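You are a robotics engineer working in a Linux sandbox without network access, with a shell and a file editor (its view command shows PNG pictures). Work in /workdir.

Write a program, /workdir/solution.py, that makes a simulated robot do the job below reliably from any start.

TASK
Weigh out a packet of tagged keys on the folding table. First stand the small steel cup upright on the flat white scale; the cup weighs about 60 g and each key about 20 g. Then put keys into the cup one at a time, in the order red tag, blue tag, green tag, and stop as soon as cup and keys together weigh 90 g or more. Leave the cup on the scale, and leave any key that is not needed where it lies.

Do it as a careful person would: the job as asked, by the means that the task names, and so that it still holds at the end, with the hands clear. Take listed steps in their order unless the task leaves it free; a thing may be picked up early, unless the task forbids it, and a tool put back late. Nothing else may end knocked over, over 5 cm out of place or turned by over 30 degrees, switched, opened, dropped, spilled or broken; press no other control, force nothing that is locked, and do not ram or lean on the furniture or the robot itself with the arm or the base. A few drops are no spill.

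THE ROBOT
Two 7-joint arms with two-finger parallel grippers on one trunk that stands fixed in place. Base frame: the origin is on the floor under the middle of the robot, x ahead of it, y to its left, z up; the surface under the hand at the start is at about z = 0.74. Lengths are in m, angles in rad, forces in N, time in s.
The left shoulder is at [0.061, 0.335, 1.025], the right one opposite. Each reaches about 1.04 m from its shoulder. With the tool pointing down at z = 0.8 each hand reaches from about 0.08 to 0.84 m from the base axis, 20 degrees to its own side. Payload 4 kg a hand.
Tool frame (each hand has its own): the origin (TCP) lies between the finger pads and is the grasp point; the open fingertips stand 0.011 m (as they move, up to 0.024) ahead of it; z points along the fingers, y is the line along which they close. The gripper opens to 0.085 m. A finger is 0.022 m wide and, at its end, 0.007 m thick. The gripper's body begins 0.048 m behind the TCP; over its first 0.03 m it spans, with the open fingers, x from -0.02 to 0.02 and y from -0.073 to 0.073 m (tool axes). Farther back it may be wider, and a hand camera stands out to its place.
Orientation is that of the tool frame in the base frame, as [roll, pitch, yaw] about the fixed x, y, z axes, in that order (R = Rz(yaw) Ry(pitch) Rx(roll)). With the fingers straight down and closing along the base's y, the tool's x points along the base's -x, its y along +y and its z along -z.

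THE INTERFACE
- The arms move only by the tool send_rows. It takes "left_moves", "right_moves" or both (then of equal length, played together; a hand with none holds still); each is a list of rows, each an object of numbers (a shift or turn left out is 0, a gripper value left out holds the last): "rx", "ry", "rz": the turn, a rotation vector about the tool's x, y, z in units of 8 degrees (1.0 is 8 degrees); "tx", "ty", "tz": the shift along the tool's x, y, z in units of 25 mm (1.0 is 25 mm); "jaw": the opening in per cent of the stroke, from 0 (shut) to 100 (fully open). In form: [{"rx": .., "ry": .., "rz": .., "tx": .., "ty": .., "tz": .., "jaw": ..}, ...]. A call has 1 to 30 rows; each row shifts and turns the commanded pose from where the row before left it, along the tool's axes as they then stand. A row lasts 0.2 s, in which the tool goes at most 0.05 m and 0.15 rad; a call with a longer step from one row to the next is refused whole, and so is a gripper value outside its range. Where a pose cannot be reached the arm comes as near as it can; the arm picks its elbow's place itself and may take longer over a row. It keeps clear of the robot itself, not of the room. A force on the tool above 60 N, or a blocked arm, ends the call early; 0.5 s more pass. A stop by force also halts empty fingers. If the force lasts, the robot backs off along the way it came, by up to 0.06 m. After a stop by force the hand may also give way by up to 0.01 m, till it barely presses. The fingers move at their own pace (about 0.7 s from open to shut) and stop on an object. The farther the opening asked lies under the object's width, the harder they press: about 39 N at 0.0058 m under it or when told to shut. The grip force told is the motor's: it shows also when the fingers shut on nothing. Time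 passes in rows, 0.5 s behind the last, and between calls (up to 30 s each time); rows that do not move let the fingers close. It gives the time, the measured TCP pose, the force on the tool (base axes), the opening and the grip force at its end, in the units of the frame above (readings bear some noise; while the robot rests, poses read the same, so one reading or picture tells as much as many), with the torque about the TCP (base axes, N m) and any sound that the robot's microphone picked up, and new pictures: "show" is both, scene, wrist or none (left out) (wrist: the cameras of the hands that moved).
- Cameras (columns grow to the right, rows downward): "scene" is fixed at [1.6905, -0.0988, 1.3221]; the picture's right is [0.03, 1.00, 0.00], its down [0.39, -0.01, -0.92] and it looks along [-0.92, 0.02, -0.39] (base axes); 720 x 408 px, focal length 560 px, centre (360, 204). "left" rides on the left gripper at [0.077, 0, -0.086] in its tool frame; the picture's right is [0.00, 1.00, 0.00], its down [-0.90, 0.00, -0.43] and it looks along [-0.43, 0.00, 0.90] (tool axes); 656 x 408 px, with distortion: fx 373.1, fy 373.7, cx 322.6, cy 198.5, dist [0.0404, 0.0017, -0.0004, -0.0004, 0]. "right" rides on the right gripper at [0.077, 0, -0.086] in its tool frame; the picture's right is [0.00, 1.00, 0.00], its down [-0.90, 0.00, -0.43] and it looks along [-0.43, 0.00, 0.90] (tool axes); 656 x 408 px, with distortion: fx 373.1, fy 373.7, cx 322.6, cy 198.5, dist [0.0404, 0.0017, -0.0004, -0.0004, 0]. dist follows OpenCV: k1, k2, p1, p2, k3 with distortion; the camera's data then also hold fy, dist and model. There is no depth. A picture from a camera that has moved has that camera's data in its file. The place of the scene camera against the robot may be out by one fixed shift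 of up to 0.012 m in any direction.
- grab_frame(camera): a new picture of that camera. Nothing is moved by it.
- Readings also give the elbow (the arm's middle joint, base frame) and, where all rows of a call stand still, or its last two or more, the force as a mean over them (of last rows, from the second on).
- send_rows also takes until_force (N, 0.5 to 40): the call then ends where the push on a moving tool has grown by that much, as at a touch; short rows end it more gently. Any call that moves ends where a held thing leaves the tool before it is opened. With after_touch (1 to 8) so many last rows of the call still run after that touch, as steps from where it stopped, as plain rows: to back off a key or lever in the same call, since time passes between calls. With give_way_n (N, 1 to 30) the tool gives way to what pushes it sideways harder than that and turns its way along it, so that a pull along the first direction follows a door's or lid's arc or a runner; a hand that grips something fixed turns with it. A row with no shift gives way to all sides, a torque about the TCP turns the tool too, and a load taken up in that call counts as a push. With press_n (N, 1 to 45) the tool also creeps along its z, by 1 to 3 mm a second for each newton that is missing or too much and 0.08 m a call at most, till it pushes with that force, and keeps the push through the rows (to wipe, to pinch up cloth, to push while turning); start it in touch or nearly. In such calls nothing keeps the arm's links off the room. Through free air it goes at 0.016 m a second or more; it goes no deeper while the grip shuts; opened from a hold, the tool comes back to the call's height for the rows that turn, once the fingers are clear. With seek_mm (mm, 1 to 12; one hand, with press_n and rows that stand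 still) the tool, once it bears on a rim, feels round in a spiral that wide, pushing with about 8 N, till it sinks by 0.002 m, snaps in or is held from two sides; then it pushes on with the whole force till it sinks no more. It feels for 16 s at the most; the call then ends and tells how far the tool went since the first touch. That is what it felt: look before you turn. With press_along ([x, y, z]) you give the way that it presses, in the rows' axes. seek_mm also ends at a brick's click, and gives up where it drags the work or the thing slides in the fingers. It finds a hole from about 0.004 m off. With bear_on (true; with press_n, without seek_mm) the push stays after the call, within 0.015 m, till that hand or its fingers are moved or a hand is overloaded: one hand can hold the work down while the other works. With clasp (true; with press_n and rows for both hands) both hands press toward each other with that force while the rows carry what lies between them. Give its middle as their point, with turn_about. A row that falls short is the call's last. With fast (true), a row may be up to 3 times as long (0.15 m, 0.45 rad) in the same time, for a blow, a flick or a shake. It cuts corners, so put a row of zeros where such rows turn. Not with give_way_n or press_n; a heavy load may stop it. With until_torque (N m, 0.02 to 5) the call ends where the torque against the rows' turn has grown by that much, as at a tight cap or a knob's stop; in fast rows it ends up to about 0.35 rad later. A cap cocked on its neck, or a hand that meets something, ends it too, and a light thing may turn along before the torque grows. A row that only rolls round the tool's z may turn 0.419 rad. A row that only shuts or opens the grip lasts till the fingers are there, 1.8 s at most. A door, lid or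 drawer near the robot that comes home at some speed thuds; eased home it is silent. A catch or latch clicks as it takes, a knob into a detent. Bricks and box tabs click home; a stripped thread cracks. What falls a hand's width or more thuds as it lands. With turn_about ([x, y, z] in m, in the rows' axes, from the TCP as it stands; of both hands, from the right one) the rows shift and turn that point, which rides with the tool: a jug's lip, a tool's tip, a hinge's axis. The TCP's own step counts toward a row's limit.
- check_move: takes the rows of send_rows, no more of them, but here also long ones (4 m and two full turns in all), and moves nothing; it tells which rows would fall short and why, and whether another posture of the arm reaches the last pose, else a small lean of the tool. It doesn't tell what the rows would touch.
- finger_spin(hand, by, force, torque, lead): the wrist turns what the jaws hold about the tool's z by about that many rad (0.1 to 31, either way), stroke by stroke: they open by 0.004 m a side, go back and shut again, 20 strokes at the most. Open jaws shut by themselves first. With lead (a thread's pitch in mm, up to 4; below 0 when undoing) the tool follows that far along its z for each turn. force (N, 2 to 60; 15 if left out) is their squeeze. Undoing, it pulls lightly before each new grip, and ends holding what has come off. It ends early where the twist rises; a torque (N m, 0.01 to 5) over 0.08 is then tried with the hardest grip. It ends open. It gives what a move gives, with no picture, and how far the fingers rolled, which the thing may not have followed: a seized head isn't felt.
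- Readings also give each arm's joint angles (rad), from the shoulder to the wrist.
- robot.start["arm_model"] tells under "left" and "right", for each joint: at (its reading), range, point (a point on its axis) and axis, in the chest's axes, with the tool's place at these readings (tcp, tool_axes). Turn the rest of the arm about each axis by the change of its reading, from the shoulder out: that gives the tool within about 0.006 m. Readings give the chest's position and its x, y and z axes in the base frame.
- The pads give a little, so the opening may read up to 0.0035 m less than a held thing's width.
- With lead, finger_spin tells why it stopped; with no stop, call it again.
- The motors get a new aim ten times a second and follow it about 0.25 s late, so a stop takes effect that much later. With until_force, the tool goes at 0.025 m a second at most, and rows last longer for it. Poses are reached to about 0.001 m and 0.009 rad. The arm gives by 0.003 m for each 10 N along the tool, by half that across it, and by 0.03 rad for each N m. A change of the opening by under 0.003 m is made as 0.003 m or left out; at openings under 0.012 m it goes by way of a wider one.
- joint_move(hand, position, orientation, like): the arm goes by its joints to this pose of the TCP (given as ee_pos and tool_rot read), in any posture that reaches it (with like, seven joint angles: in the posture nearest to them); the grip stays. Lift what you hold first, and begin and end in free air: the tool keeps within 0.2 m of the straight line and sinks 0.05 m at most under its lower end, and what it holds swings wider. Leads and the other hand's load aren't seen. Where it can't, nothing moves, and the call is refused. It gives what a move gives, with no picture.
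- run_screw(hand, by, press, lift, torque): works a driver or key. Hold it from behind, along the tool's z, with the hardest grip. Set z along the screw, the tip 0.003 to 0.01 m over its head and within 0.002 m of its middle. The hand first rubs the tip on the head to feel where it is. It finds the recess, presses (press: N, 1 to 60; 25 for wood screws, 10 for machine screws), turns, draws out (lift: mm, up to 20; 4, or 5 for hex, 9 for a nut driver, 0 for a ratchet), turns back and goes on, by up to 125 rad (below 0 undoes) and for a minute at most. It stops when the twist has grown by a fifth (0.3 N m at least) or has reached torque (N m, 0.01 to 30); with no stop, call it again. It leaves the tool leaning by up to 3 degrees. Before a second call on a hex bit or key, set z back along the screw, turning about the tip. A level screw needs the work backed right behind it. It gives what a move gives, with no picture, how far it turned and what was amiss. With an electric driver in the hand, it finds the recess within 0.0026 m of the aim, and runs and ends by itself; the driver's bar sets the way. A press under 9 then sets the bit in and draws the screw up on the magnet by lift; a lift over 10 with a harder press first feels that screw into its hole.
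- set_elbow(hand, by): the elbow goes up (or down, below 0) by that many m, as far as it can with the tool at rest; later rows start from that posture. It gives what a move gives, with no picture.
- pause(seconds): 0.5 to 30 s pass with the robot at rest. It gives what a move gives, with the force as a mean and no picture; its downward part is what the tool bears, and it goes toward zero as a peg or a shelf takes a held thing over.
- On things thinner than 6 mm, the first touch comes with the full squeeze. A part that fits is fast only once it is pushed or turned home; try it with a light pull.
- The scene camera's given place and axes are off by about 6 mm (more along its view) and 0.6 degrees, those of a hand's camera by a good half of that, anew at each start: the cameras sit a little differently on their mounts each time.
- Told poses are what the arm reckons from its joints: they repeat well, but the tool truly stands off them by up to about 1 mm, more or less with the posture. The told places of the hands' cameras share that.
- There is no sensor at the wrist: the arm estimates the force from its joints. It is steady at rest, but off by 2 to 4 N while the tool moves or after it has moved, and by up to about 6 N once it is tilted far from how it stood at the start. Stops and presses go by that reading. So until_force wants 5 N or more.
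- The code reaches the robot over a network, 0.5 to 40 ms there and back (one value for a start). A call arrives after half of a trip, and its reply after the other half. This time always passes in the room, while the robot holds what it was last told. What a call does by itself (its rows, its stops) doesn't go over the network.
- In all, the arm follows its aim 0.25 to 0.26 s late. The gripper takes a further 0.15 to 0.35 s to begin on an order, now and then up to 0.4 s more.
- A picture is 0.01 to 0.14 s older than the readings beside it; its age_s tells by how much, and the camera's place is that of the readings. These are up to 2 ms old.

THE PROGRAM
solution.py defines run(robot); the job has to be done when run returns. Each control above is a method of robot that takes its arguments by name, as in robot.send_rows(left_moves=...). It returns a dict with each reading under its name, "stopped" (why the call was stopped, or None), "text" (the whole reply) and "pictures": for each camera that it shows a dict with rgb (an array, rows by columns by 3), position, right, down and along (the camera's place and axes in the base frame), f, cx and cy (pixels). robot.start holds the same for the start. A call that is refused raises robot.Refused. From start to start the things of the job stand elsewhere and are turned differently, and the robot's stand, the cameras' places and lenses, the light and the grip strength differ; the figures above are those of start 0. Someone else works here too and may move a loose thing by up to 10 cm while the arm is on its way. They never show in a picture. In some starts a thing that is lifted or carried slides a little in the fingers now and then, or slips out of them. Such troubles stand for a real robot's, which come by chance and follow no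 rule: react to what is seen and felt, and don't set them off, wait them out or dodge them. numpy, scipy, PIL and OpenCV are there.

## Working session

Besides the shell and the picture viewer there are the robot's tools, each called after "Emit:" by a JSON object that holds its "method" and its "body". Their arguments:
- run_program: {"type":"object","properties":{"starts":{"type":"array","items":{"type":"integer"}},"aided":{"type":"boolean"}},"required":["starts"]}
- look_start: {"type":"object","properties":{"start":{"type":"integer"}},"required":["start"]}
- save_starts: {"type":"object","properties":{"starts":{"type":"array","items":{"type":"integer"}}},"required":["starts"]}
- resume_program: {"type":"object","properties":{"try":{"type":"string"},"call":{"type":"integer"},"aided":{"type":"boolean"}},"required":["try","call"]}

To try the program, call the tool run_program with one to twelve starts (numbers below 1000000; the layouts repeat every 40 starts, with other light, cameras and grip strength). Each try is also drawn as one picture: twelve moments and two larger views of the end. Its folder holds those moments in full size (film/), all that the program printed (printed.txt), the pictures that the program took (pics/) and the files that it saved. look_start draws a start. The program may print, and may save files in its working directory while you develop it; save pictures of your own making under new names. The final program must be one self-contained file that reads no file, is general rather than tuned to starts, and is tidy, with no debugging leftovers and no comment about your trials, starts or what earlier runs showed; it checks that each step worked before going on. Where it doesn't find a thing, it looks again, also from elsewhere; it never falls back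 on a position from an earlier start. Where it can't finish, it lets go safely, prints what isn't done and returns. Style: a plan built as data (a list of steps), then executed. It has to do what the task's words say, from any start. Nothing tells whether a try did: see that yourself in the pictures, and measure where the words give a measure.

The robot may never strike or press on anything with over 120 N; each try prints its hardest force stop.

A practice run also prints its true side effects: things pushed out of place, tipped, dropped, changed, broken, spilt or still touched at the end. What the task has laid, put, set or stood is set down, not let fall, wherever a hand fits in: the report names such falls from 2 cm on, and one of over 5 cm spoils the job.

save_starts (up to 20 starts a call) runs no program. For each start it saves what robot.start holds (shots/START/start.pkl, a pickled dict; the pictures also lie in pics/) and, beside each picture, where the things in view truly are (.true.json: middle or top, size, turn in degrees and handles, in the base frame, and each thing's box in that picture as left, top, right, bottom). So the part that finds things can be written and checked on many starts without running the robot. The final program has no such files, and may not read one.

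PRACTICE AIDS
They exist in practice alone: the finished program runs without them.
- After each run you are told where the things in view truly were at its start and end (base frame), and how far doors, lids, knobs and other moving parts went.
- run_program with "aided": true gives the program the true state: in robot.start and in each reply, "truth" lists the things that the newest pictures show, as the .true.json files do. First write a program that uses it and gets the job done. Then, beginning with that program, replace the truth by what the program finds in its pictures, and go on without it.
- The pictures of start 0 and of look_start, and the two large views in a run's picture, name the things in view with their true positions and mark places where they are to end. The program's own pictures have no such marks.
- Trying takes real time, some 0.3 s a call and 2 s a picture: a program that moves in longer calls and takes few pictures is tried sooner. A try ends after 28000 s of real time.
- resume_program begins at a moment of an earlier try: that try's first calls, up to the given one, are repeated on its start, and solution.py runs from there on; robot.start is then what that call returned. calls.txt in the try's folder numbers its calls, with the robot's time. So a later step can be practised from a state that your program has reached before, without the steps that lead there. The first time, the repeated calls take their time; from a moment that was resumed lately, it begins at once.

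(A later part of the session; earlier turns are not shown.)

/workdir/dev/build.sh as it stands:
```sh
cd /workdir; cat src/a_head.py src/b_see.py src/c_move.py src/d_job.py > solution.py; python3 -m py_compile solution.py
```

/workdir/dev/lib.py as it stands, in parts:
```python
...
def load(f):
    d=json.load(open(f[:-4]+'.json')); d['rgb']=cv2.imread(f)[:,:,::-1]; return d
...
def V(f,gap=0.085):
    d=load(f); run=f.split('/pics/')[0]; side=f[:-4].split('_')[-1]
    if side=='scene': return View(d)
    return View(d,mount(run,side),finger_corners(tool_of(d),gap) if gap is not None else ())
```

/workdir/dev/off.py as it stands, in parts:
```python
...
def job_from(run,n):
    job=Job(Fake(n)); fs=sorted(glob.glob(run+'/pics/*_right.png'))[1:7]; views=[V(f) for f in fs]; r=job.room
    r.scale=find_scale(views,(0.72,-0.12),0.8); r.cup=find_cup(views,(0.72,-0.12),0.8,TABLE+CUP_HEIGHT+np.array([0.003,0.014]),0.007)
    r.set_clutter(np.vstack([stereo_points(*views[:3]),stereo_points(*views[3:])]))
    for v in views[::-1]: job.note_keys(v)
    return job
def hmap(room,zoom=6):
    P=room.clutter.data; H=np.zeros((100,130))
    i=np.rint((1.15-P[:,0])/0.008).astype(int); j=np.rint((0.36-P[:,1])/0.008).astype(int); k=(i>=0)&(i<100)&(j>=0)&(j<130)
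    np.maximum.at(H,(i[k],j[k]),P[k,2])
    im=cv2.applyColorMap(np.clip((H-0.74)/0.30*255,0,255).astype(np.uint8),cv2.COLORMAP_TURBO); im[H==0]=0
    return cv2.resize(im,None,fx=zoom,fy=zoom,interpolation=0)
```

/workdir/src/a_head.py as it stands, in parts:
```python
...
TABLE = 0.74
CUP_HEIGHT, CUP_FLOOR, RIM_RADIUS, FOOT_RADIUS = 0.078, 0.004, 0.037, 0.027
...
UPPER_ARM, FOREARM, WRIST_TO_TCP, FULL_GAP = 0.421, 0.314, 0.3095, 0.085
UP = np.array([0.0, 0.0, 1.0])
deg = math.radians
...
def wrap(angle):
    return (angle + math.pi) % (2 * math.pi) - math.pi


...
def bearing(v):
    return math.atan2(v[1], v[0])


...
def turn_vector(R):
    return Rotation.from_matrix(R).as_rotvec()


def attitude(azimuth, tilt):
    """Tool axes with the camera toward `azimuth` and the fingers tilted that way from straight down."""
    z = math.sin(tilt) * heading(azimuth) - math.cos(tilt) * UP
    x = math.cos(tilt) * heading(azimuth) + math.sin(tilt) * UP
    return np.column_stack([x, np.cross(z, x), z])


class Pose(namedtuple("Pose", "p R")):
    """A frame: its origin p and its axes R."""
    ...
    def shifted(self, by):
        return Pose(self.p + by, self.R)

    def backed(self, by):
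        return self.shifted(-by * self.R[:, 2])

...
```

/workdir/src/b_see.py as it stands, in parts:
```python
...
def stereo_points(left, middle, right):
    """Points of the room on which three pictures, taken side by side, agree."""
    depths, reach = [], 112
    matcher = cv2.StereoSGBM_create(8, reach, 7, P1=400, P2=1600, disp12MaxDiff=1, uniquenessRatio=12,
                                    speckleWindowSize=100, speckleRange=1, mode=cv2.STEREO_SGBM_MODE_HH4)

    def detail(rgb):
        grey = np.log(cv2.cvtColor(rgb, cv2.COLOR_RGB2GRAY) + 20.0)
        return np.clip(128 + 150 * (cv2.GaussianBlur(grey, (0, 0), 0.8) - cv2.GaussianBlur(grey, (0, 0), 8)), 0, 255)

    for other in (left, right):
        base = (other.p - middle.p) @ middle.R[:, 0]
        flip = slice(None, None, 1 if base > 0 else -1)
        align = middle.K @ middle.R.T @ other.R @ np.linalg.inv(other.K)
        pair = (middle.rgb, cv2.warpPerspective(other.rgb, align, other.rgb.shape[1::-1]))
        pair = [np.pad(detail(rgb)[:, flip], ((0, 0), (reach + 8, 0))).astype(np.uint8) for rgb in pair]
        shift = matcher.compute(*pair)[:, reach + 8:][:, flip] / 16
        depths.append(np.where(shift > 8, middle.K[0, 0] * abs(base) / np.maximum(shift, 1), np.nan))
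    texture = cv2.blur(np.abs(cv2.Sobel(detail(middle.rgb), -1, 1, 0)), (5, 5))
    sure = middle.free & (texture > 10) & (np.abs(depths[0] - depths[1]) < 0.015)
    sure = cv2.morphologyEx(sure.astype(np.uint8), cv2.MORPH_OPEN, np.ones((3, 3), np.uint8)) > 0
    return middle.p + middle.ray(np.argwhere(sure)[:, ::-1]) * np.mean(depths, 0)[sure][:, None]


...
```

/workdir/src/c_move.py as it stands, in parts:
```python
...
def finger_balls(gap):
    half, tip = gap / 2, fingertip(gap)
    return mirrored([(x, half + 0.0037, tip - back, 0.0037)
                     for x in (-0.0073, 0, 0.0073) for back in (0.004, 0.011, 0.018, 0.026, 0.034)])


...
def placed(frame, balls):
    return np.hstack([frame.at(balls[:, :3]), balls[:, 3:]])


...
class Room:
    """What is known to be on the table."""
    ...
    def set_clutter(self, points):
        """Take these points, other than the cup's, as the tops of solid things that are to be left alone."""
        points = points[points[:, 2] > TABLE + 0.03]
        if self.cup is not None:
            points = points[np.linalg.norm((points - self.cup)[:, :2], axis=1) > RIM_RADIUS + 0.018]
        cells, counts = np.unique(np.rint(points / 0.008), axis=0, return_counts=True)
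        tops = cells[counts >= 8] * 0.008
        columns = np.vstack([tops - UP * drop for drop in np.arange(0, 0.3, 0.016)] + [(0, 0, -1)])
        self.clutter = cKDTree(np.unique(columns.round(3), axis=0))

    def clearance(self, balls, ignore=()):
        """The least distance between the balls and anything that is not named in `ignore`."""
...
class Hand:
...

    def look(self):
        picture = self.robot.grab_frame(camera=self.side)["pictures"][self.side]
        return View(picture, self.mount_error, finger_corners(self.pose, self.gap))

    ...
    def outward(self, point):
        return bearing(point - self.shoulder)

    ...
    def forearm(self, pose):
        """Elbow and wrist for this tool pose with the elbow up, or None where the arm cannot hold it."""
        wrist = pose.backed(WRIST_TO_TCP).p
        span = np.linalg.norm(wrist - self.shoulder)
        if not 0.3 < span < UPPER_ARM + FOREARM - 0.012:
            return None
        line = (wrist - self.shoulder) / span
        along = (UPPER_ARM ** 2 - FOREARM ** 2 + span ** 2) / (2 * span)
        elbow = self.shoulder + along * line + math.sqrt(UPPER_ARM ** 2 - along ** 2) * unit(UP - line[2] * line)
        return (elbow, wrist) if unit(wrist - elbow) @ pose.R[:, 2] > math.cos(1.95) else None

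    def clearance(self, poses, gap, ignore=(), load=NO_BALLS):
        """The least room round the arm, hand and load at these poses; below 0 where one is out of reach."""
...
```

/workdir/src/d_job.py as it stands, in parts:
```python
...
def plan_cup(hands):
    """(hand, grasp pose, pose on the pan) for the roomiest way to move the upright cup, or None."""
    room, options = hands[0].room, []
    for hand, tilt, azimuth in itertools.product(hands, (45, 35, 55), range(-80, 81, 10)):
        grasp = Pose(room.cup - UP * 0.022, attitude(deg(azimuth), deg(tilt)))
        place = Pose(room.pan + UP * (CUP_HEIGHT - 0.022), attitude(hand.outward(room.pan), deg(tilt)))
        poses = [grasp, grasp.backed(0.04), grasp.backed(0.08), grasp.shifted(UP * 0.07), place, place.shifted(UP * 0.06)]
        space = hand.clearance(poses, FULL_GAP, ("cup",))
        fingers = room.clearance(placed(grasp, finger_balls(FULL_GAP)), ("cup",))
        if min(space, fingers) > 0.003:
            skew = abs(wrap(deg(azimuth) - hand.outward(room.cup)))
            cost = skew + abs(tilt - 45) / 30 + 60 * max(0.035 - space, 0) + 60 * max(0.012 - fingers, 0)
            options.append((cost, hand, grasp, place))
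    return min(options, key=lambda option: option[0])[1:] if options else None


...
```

View /workdir/start0/pics/000_scene.png

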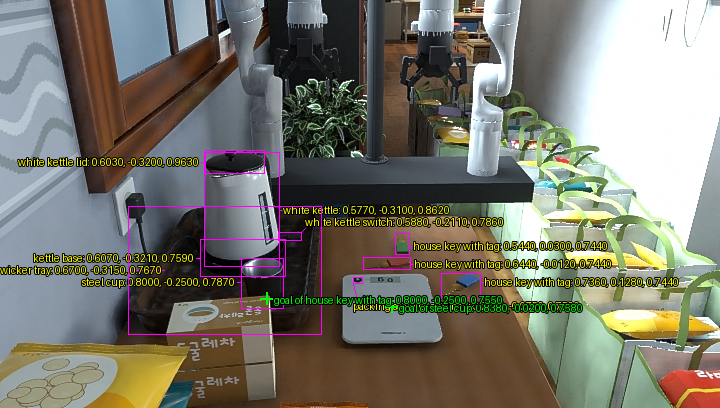

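```bash
cd /workdir && cat dev/lib.py dev/off.py dev/t11.py; ls runs runs/005_start0 runs/005_start0/pics; cat runs/005_start0/printed.txt; cat runs/005_start0/calls.txt
```

```text
import json,pickle,glob,time,sys,os
exec(open('/workdir/src/a_head.py').read()); exec(open('/workdir/src/b_see.py').read())
np.set_printoptions(precision=4,suppress=True,linewidth=200)
def load(f):
    d=json.load(open(f[:-4]+'.json')); d['rgb']=cv2.imread(f)[:,:,::-1]; return d
CAM=Pose(np.array([0.077,0,-0.086]),Rotation.from_matrix(np.array([[0,1,0],[-0.9024,0,-0.4309],[-0.4309,0,0.9024]]).T).as_matrix())
def tool_of(d):
    v=View(d); return Pose(v.p,v.R).times(CAM.inverse())
_m={}
def mount(run,side):
    if (run,side) not in _m:
        d=load(f'{run}/pics/000_{side}.png'); _m[run,side]=measure_mount(View(d),tool_of(d))
    return _m[run,side]
def V(f,gap=0.085):
    d=load(f); run=f.split('/pics/')[0]; side=f[:-4].split('_')[-1]
    if side=='scene': return View(d)
    return View(d,mount(run,side),finger_corners(tool_of(d),gap) if gap is not None else ())
exec(open('/workdir/dev/lib.py').read()); exec(open('/workdir/src/c_move.py').read()); exec(open('/workdir/src/d_job.py').read())
class Fake:
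    def __init__(s,n): s.start=pickle.load(open(f'/workdir/shots/{n%40}/start.pkl','rb'))
def job_from(run,n):
    job=Job(Fake(n)); fs=sorted(glob.glob(run+'/pics/*_right.png'))[1:7]; views=[V(f) for f in fs]; r=job.room
    r.scale=find_scale(views,(0.72,-0.12),0.8); r.cup=find_cup(views,(0.72,-0.12),0.8,TABLE+CUP_HEIGHT+np.array([0.003,0.014]),0.007)
    r.set_clutter(np.vstack([stereo_points(*views[:3]),stereo_points(*views[3:])]))
    for v in views[::-1]: job.note_keys(v)
    return job
def hmap(room,zoom=6):
    P=room.clutter.data; H=np.zeros((100,130))
    i=np.rint((1.15-P[:,0])/0.008).astype(int); j=np.rint((0.36-P[:,1])/0.008).astype(int); k=(i>=0)&(i<100)&(j>=0)&(j<130)
    np.maximum.at(H,(i[k],j[k]),P[k,2])
    im=cv2.applyColorMap(np.clip((H-0.74)/0.30*255,0,255).astype(np.uint8),cv2.COLORMAP_TURBO); im[H==0]=0
    return cv2.resize(im,None,fx=zoom,fy=zoom,interpolation=0)
exec(open('dev/off.py').read())
job=job_from('runs/005_start0',0); room=job.room; print(room.scale.p,room.cup,{c:(k.p,k.yaw) for c,k in room.keys.items()})
cv2.imwrite('view/a.png',hmap(room))
hand=job.right
for tilt in(35,45,55):
  for az in range(-70,50,10):
    g=Pose(room.cup-UP*0.022,attitude(deg(az),deg(tilt))); place = Pose(room.pan + UP * (CUP_HEIGHT - 0.022), attitude(hand.outward(room.pan), deg(tilt)))
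    print(tilt,az,np.array([hand.clearance([p],0.085,('cup',)) for p in [g,g.backed(0.04),g.backed(0.08),g.shifted(UP*0.07),place]]),round(room.clearance(placed(g,finger_balls(0.085)),('cup',)),3))
runs:
003_start2
004_start0
005_start0

runs/005_start0:
calls.txt
film
film.png
pics
printed.txt
solution.py

runs/005_start0/pics:
000_left.json
000_left.png
000_right.json
000_right.png
000_scene.json
000_scene.png
008_right.json
008_right.png
010_right.json
010_right.png
012_right.json
012_right.png
014_right.json
014_right.png
016_right.json
016_right.png
019_right.json
019_right.png
022_right.json
022_right.png
023_scene.json
023_scene.png
TROUBLE stand_cup [] the right hand was stopped in row 14 (right hand): the arm was blocked (upper arm on something outside); the commanded pose is now the measured one
1 1.9 s send_rows
2 3.0 s send_rows
3 10.8 s joint_move
4 19.4 s joint_move
5 20.1 s send_rows
6 20.1 s grab_frame
7 20.8 s send_rows
8 20.9 s grab_frame
9 21.6 s send_rows
10 21.6 s grab_frame
11 23.4 s send_rows
12 23.4 s grab_frame
13 24.3 s send_rows
14 24.3 s grab_frame
15 25.8 s send_rows
16 25.8 s grab_frame
17 31.9 s send_rows
18 31.9 s grab_frame
19 31.9 s grab_frame
```

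```bash
cd /workdir && cat dev/mont.py; python3 dev/mont.py view/a.png 2 656 runs/005_start0/pics/010_right.png runs/005_start0/pics/016_right.png runs/005_start0/pics/022_right.png runs/005_start0/pics/023_scene.png
```

```text
import sys,cv2,numpy as np,glob,os
out=sys.argv[1]; cols=int(sys.argv[2]); w=int(sys.argv[3]); files=sys.argv[4:]
ims=[]
for f in files:
    im=cv2.imread(f); im=cv2.resize(im,(w,int(w*408/656)),interpolation=cv2.INTER_AREA)
    cv2.putText(im,os.path.basename(f)[:-4],(5,18),0,0.6,(0,255,255),2); ims.append(im)
while len(ims)%cols: ims.append(np.zeros_like(ims[0]))
cv2.imwrite(out,np.vstack([np.hstack(ims[i:i+cols]) for i in range(0,len(ims),cols)]))
```

View /workdir/view/a.png

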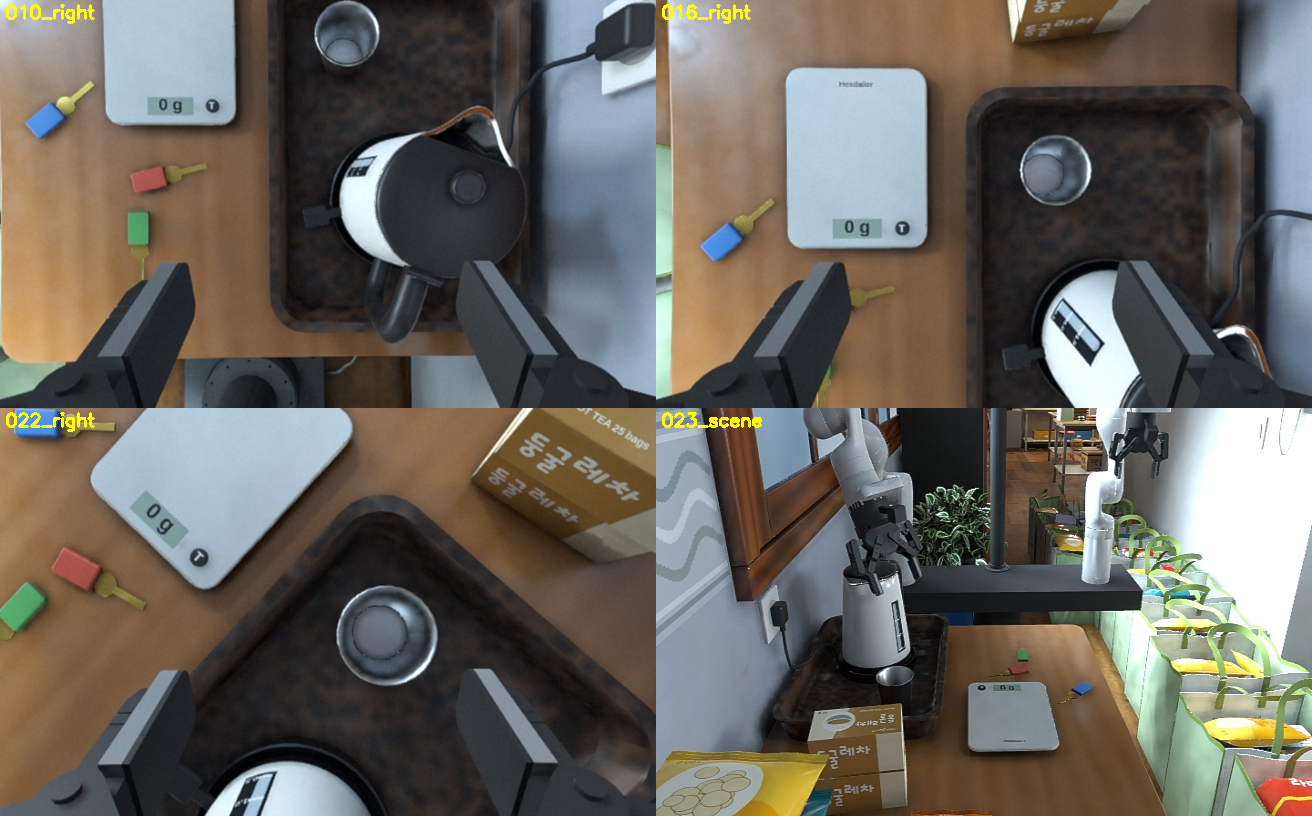

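```bash
cd /workdir && cat > dev/t12.py <<'EOF'
exec(open('dev/off.py').read())
fs=sorted(glob.glob('runs/005_start0/pics/*_right.png'))[1:7]; views=[V(f) for f in fs]
src=open('src/b_see.py').read()
outs=[]
for tex,agree,cnt,opn in((10,0.015,8,3),(5,0.015,5,3),(2,0.02,4,3),(0,0.01,4,3)):
    s=src.replace('texture > 10',f'texture > {tex}').replace('< 0.015)',f'< {agree})')
    g={}; exec(open('src/a_head.py').read(),g); exec(s,g)
    t=time.time(); P=np.vstack([g['stereo_points'](*views[:3]),g['stereo_points'](*views[3:])]); print(time.time()-t,len(P))
    P=P[P[:,2]>TABLE+0.02]
    cells,counts=np.unique(np.rint(P/0.008),axis=0,return_counts=True)
    r=Room(); r.clutter=cKDTree(cells[counts>=cnt]*0.008); outs.append(hmap(r,5))
cv2.imwrite('view/a.png',np.vstack([np.hstack(outs[:2]),np.hstack(outs[2:])]))
EOF
python3 dev/t12.py
```

```text
0.3610560894012451 42467
0.36885619163513184 58137
0.37225985527038574 87716
0.36038970947265625 52920
```

View /workdir/view/a.png

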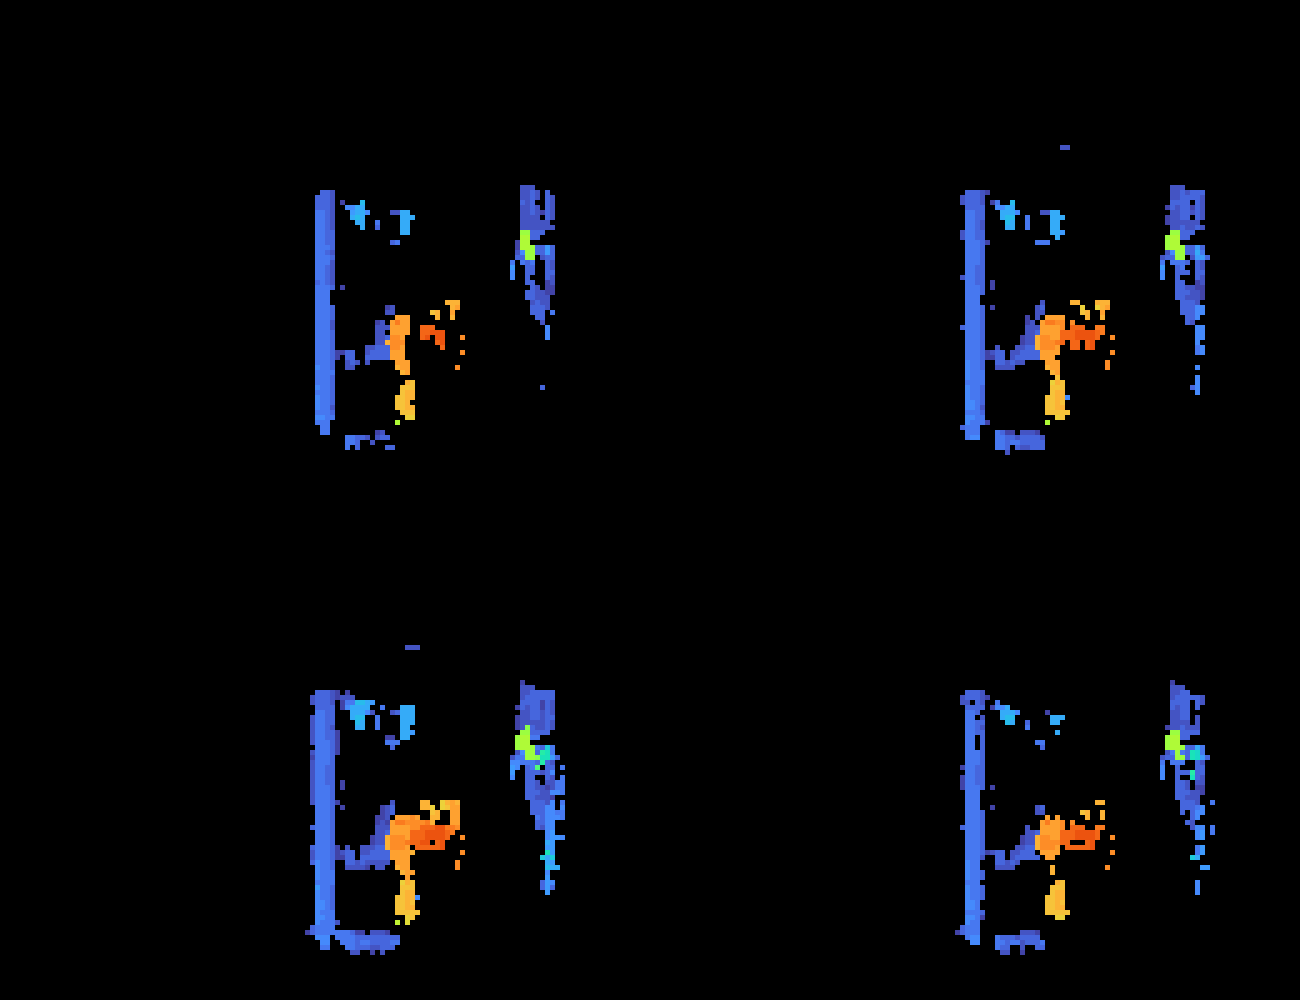

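```bash
cd /workdir && cat > dev/t12.py <<'EOF'
exec(open('dev/off.py').read())
fs=sorted(glob.glob('runs/005_start0/pics/*_right.png'))[1:7]; views=[V(f) for f in fs]
for f,v in zip(fs,views): print(f[-13:],v.p,json.load(open(f[:-4]+'.json')).get('age_s'), np.degrees(turn_vector(views[0].R.T@v.R)))
src=open('src/b_see.py').read()
s=src.replace('    texture = cv2.blur','    global DD; DD=depths\n    texture = cv2.blur')
g={}; exec(open('src/a_head.py').read(),g); exec(s,g)
o=[]
for k in (0,3):
    P=g['stereo_points'](*views[k:k+3]); D=g['DD']; d=D[0]-D[1]
    print(np.nanpercentile(d,[10,25,50,75,90]), np.percentile(P[:,2],[10,25,50,75]))
    o.append(np.hstack([cv2.applyColorMap(np.clip(np.nan_to_num((views[k+1].p[2]-x-0.70)/0.3)*255,0,255).astype(np.uint8),cv2.COLORMAP_TURBO) for x in D]))
cv2.imwrite('view/a.png',np.vstack(o))
EOF
python3 dev/t12.py
```

```text
008_right.png [ 0.614  -0.2593  1.2597] 0.134 [0. 0. 0.]
010_right.png [ 0.6128 -0.2187  1.2599] 0.139 [0.4866 0.0811 0.5622]
012_right.png [ 0.6138 -0.1794  1.2599] 0.123 [ 0.0459 -0.0387  0.2461]
014_right.png [ 0.7734 -0.1294  1.2208] 0.115 [ 0.2295 -0.0898  0.2802]
016_right.png [ 0.7722 -0.1696  1.2188] 0.137 [0.5894 0.1673 0.5915]
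019_right.png [ 0.7732 -0.2088  1.2192] 0.115 [ 0.4817 -0.1533  0.4919]
[-0.0363 -0.0131  0.0003  0.0127  0.032 ] [0.7317 0.738  0.7559 0.7817]
[0.0511 0.0646 0.0751 0.0859 0.1038] [0.7445 0.7493 0.7808 0.9697]
```

View /workdir/view/a.png

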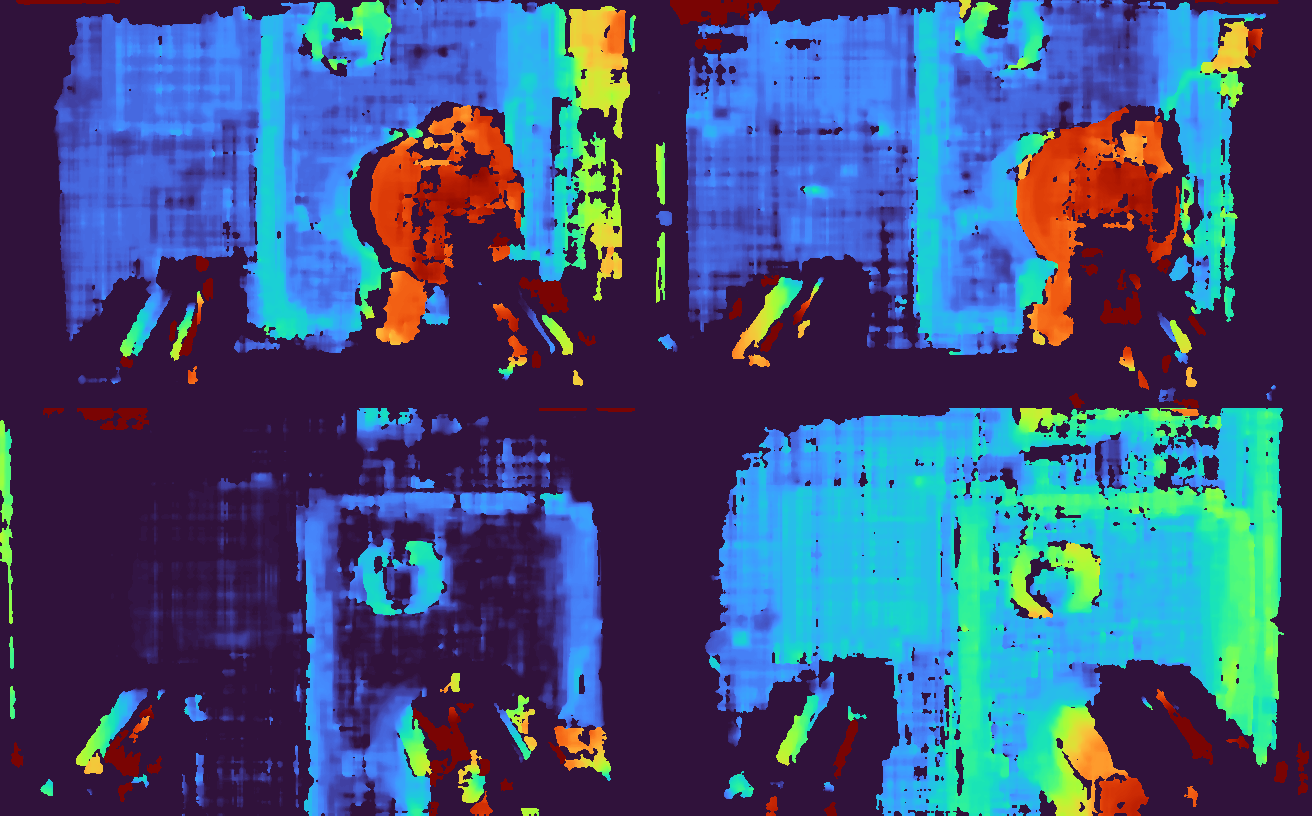

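```bash
cd /workdir && python3 - <<'EOF'
import re
p='src/c_move.py'; s=open(p).read()
s=s.replace('''    def look(self):
        picture''','''    def look(self):
        self.readings.update(self.robot.pause(seconds=0.6))
        picture''')
s=s.replace('''        if not 0.3 < span < UPPER_ARM + FOREARM - 0.012:
            return None''','''        if not 0.3 < span < UPPER_ARM + FOREARM - 0.012 or abs(wrist[1]) > abs(self.shoulder[1]) + 0.02:
            return None''')
s=s.replace("counts >= 8","counts >= 5")
open(p,'w').write(s)
p='src/b_see.py'; s=open(p).read()
s=s.replace("(texture > 10) & (np.abs(depths[0] - depths[1]) < 0.015)","(texture > 4) & (np.abs(depths[0] - depths[1]) < 0.018)")
open(p,'w').write(s)
p='src/d_job.py'; s=open(p).read()
s=s.replace('''    for hand, tilt, azimuth in itertools.product(hands, (45, 35, 55), range(-80, 81, 10)):''','''    for hand, tilt, azimuth in itertools.product(hands, (40, 30, 50), range(-80, 81, 10)):''')
s=s.replace('''        if min(space, fingers) > 0.003:
            skew = abs(wrap(deg(azimuth) - hand.outward(room.cup)))
            cost = skew + abs(tilt - 45) / 30 + 60 * max(0.035 - space, 0) + 60 * max(0.012 - fingers, 0)''','''        if min(space, fingers) > 0.002:
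            skew = abs(wrap(deg(azimuth) - hand.outward(room.cup)))
            cost = skew + abs(tilt - 40) / 30 + 60 * max(0.03 - space, 0) + 40 * max(0.01 - fingers, 0)''')
open(p,'w').write(s)
EOF
sh dev/build.sh; cat > dev/t11.py <<'EOF'
exec(open('dev/off.py').read())
job=job_from(sys.argv[1],int(sys.argv[2])); room=job.room; print(room.scale.p,room.cup,{c:(k.p,k.yaw) for c,k in room.keys.items()})
cv2.imwrite('view/a.png',hmap(room))
hand=job.right
for tilt in(30,40,50):
  for az in range(-70,30,10):
    g=Pose(room.cup-UP*0.022,attitude(deg(az),deg(tilt))); place = Pose(room.pan + UP * (CUP_HEIGHT - 0.022), attitude(hand.outward(room.pan), deg(tilt)))
    print(tilt,az,np.array([hand.clearance([p],0.085,('cup',)) for p in [g,g.backed(0.04),g.backed(0.08),g.shifted(UP*0.07),place]]),round(room.clearance(placed(g,finger_balls(0.085)),('cup',)),3))
h,g,p=plan_cup(job.hands); print(h.side,np.degrees(bearing(g.R[:,2])),np.degrees(np.arccos(-g.R[2,2])))
EOF
python3 dev/t11.py runs/005_start0 0 | tail -32
```

```text
[ 0.8202 -0.0192  0.758 ] [ 0.8005 -0.2485  0.8256] {'blue': (array([0.7173, 0.15  , 0.74  ]), -0.8374688619390966), 'green': (array([0.5722, 0.0308, 0.74  ]), -3.1126447377709856), 'red': (array([0.6379, 0.0177, 0.74  ]), -1.3253951156550257)}
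30 -70 [-1.     -1.     -1.     -1.      0.0622] 0.028
30 -60 [0.0235 0.0526 0.0724 0.0724 0.0622] 0.021
30 -50 [0.0191 0.0529 0.06   0.0676 0.0622] 0.014
30 -40 [0.0179 0.0551 0.0487 0.0624 0.0622] 0.008
30 -30 [0.0203 0.0512 0.0418 0.0599 0.0622] 0.004
30 -20 [0.0252 0.0405 0.0366 0.0604 0.0622] 0.006
30 -10 [0.0265 0.0265 0.0265 0.0545 0.0622] 0.008
30 0 [0.0155 0.0155 0.0155 0.0498 0.0622] 0.013
30 10 [0.0124 0.0124 0.0124 0.0483 0.0622] 0.02
30 20 [0.01   0.01   0.01   0.0445 0.0622] 0.028
40 -70 [-1.     -1.     -1.     -1.      0.0595] 0.026
40 -60 [0.0204 0.0461 0.0751 0.0726 0.0595] 0.02
40 -50 [0.0161 0.0477 0.0605 0.0667 0.0595] 0.014
40 -40 [0.0154 0.0502 0.0441 0.06   0.0595] 0.008
40 -30 [0.0187 0.0445 0.0296 0.0546 0.0595] 0.004
40 -20 [0.0243 0.0275 0.0218 0.0454 0.0595] 0.006
40 -10 [0.0045 0.0045 0.0045 0.0319 0.0595] 0.009
40 0 [-0.0165 -0.0165 -0.0165  0.0212  0.0595] 0.014
40 10 [-0.0262 -0.0262 -0.0262  0.0183  0.0595] 0.021
40 20 [-0.0177 -0.0177 -0.0177  0.0198  0.0595] 0.028
50 -70 [-1.     -1.     -1.     -1.      0.0566] 0.023
50 -60 [0.0175 0.0394 0.0717 0.0718 0.0566] 0.017
50 -50 [0.0129 0.0424 0.0616 0.0635 0.0566] 0.013
50 -40 [0.0127 0.046  0.0432 0.0584 0.0566] 0.008
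50 -30 [0.0167 0.0357 0.0241 0.051  0.0566] 0.005
50 -20 [0.0233 0.0236 0.0084 0.0329 0.0566] 0.005
50 -10 [-0.0055 -0.0055 -0.0055  0.0119  0.0566] 0.009
50 0 [-0.0311 -0.0311 -0.0311 -0.0072  0.0566] 0.015
50 10 [-0.0417 -0.0417 -0.0417 -0.0137  0.0566] 0.021
50 20 [-0.0426 -0.0426 -0.0426 -0.0068  0.0566] 0.029
right -10.0 29.999999999999993
```

```bash
cd /workdir && python3 - <<'EOF'
p='src/d_job.py'; s=open(p).read()
s=s.replace('''        poses = [grasp, grasp.backed(0.04), grasp.backed(0.08), grasp.shifted(UP * 0.07), place, place.shifted(UP * 0.06)]
        space = hand.clearance(poses, FULL_GAP, ("cup",))
        fingers = room.clearance(placed(grasp, finger_balls(FULL_GAP)), ("cup",))
        if min(space, fingers) > 0.002:
            skew = abs(wrap(deg(azimuth) - hand.outward(room.cup)))
            cost = skew + abs(tilt - 40) / 30 + 60 * max(0.03 - space, 0) + 40 * max(0.01 - fingers, 0)''','''        poses = [grasp.backed(0.04), grasp.backed(0.08), grasp.shifted(UP * 0.07), place, place.shifted(UP * 0.06)]
        spaces = np.array([hand.clearance(poses, FULL_GAP, ("cup",)), hand.clearance([grasp], FULL_GAP, ("cup",)),
                           room.clearance(placed(grasp, finger_balls(FULL_GAP)), ("cup",))])
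        if spaces.min() > 0.002:
            skew = abs(wrap(deg(azimuth) - hand.outward(room.cup)))
            cost = skew + abs(tilt - 36) / 30 + 50 * np.maximum([0.045, 0.02, 0.01] - spaces, 0).sum()''')
open(p,'w').write(s)
EOF
sh dev/build.sh; python3 dev/t11.py runs/005_start0 0 | tail -1
```

```text
left -40.0 50.0
```

Emit:
{"method": "run_program", "body": {"starts": [0]}}

```text
start 0: the program ran to its end; ended at 157 s after 97 calls; force stops 0; side effects: none; picture: runs/006_start0/film.png
truly, at the start (base frame, m): steel cup middle [0.8, -0.25, 0.787], turned -90.0 degrees; packing scale pan top [0.838, -0.02, 0.758], turned -90.0 degrees; house key with tag middle [0.644, -0.012, 0.744], turned 14.0 degrees; house key with tag middle [0.736, 0.128, 0.744], turned 40.0 degrees; white kettle lid middle [0.603, -0.32, 0.963], turned to -0.0 degrees (shut 0.0, open 82.0); white kettle middle [0.577, -0.31, 0.862], turned 160.0 degrees; white kettle switch middle [0.588, -0.211, 0.786], turned to 0.0 degrees (shut 0.0, open 14.0); house key with tag middle [0.544, 0.03, 0.744], turned -90.0 degrees; kettle base middle [0.607, -0.321, 0.759], turned 160.0 degrees; wicker tray middle [0.67, -0.315, 0.767], turned -90.0 degrees; packing scale tare button middle [0.734, -0.075, 0.759], slid to -0.0 (shut 0.0, open 0.002)
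truly, at the end (base frame, m): steel cup middle [0.842, -0.023, 0.797], turned -27.0 degrees; packing scale pan top [0.838, -0.02, 0.758], turned -90.0 degrees; house key with tag middle [0.847, -0.025, 0.806], turned -116.0 degrees; house key with tag middle [0.841, -0.022, 0.808], turned -116.0 degrees; white kettle lid middle [0.603, -0.32, 0.963], turned to -0.0 degrees (shut 0.0, open 82.0); white kettle middle [0.577, -0.31, 0.862], turned 160.0 degrees; white kettle switch middle [0.588, -0.211, 0.786], turned to 0.0 degrees (shut 0.0, open 14.0); kettle base middle [0.607, -0.321, 0.759], turned 160.0 degrees
truly, parts that move: white kettle lid turns from 0 (shut) to 82 (open) degrees: -0 at the start, -0 to -0 on the way, -0 at the end; white kettle switch turns from 0 (shut) to 14 (open) degrees: 0 at the start, 0 to 0 on the way, 0 at the end; packing scale tare button slides from 0 (shut) to 2 (open) mm: -0 at the start, -0 to -0 on the way, -0 at the end
cup [ 0.8005 -0.2498  0.8269] [ 0.8003 -0.2511  0.8267]
gap 0.0721 True [-0.0001 -0.      0.0012]
inspect [ 0.8203 -0.021   0.758 ] [ 0.839  -0.0223  0.836 ] 60
red left 0.34 1.05 [-0.0125  0.      0.0257] [ 0.1736 -0.     -0.9848] 0.044 (array([-0.1693, -0.0422,  0.    ]), 2.3060519380666404)
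key [0.6376 0.0167 0.74  ] -1.3264092461651826 (array([0.6378, 0.0161, 0.74  ]), -1.3289536308871173)
touch True [ 0.0004  0.0002 -0.002 ]
gap 0.028 False [ 0.0001  0.0003 -0.0005] [ 0.7885 -0.3614 -0.4975]
inspect [ 0.8206 -0.0212  0.758 ] [ 0.8395 -0.022   0.836 ] 76
blue left 0.13 1.05 [-0.0125  0.      0.0257] [ 0.1736 -0.     -0.9848] 0.044 (array([-0.1316, -0.1147,  0.    ]), 2.5528993600620087)
key [0.7174 0.1499 0.74  ] -0.853837790883784 (array([0.7166, 0.1508, 0.74  ]), -0.8687300611171589)
touch True [ 0.0005 -0.     -0.002 ]
gap 0.028 False [ 0.0008 -0.0004 -0.0003] [ 0.7873 -0.3581 -0.5019]
inspect [ 0.8209 -0.0213  0.758 ] [ 0.8438 -0.0249  0.836 ] 92
```

View /workdir/runs/006_start0/film.png

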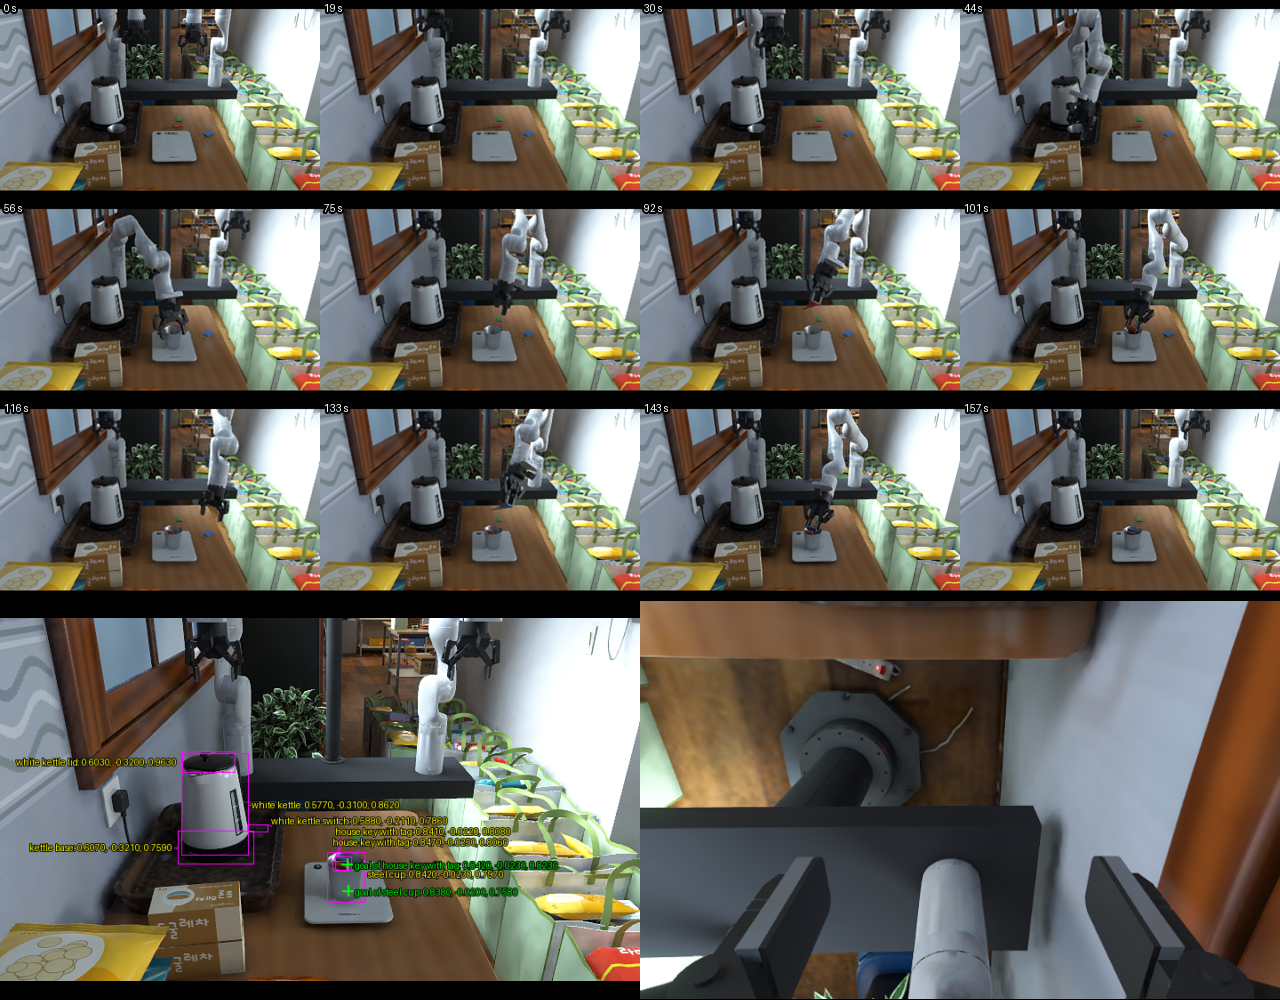

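```bash
cd /workdir && ls runs/006_start0/pics/*.png | tr '\n' ' '; python3 dev/mont.py view/b.png 3 520 $(ls runs/006_start0/pics/*.png | tail -n +10)
```

```text
runs/006_start0/pics/000_left.png runs/006_start0/pics/000_right.png runs/006_start0/pics/000_scene.png runs/006_start0/pics/009_right.png runs/006_start0/pics/012_right.png runs/006_start0/pics/016_right.png runs/006_start0/pics/019_right.png runs/006_start0/pics/025_right.png runs/006_start0/pics/028_right.png runs/006_start0/pics/032_right.png runs/006_start0/pics/038_right.png runs/006_start0/pics/043_right.png runs/006_start0/pics/050_right.png runs/006_start0/pics/058_left.png runs/006_start0/pics/065_left.png runs/006_start0/pics/071_left.png runs/006_start0/pics/076_left.png runs/006_start0/pics/077_scene.png runs/006_start0/pics/084_left.png runs/006_start0/pics/089_left.png runs/006_start0/pics/096_left.png runs/006_start0/pics/102_left.png runs/006_start0/pics/107_left.png runs/006_start0/pics/108_scene.png runs/006_start0/pics/115_left.png 
```

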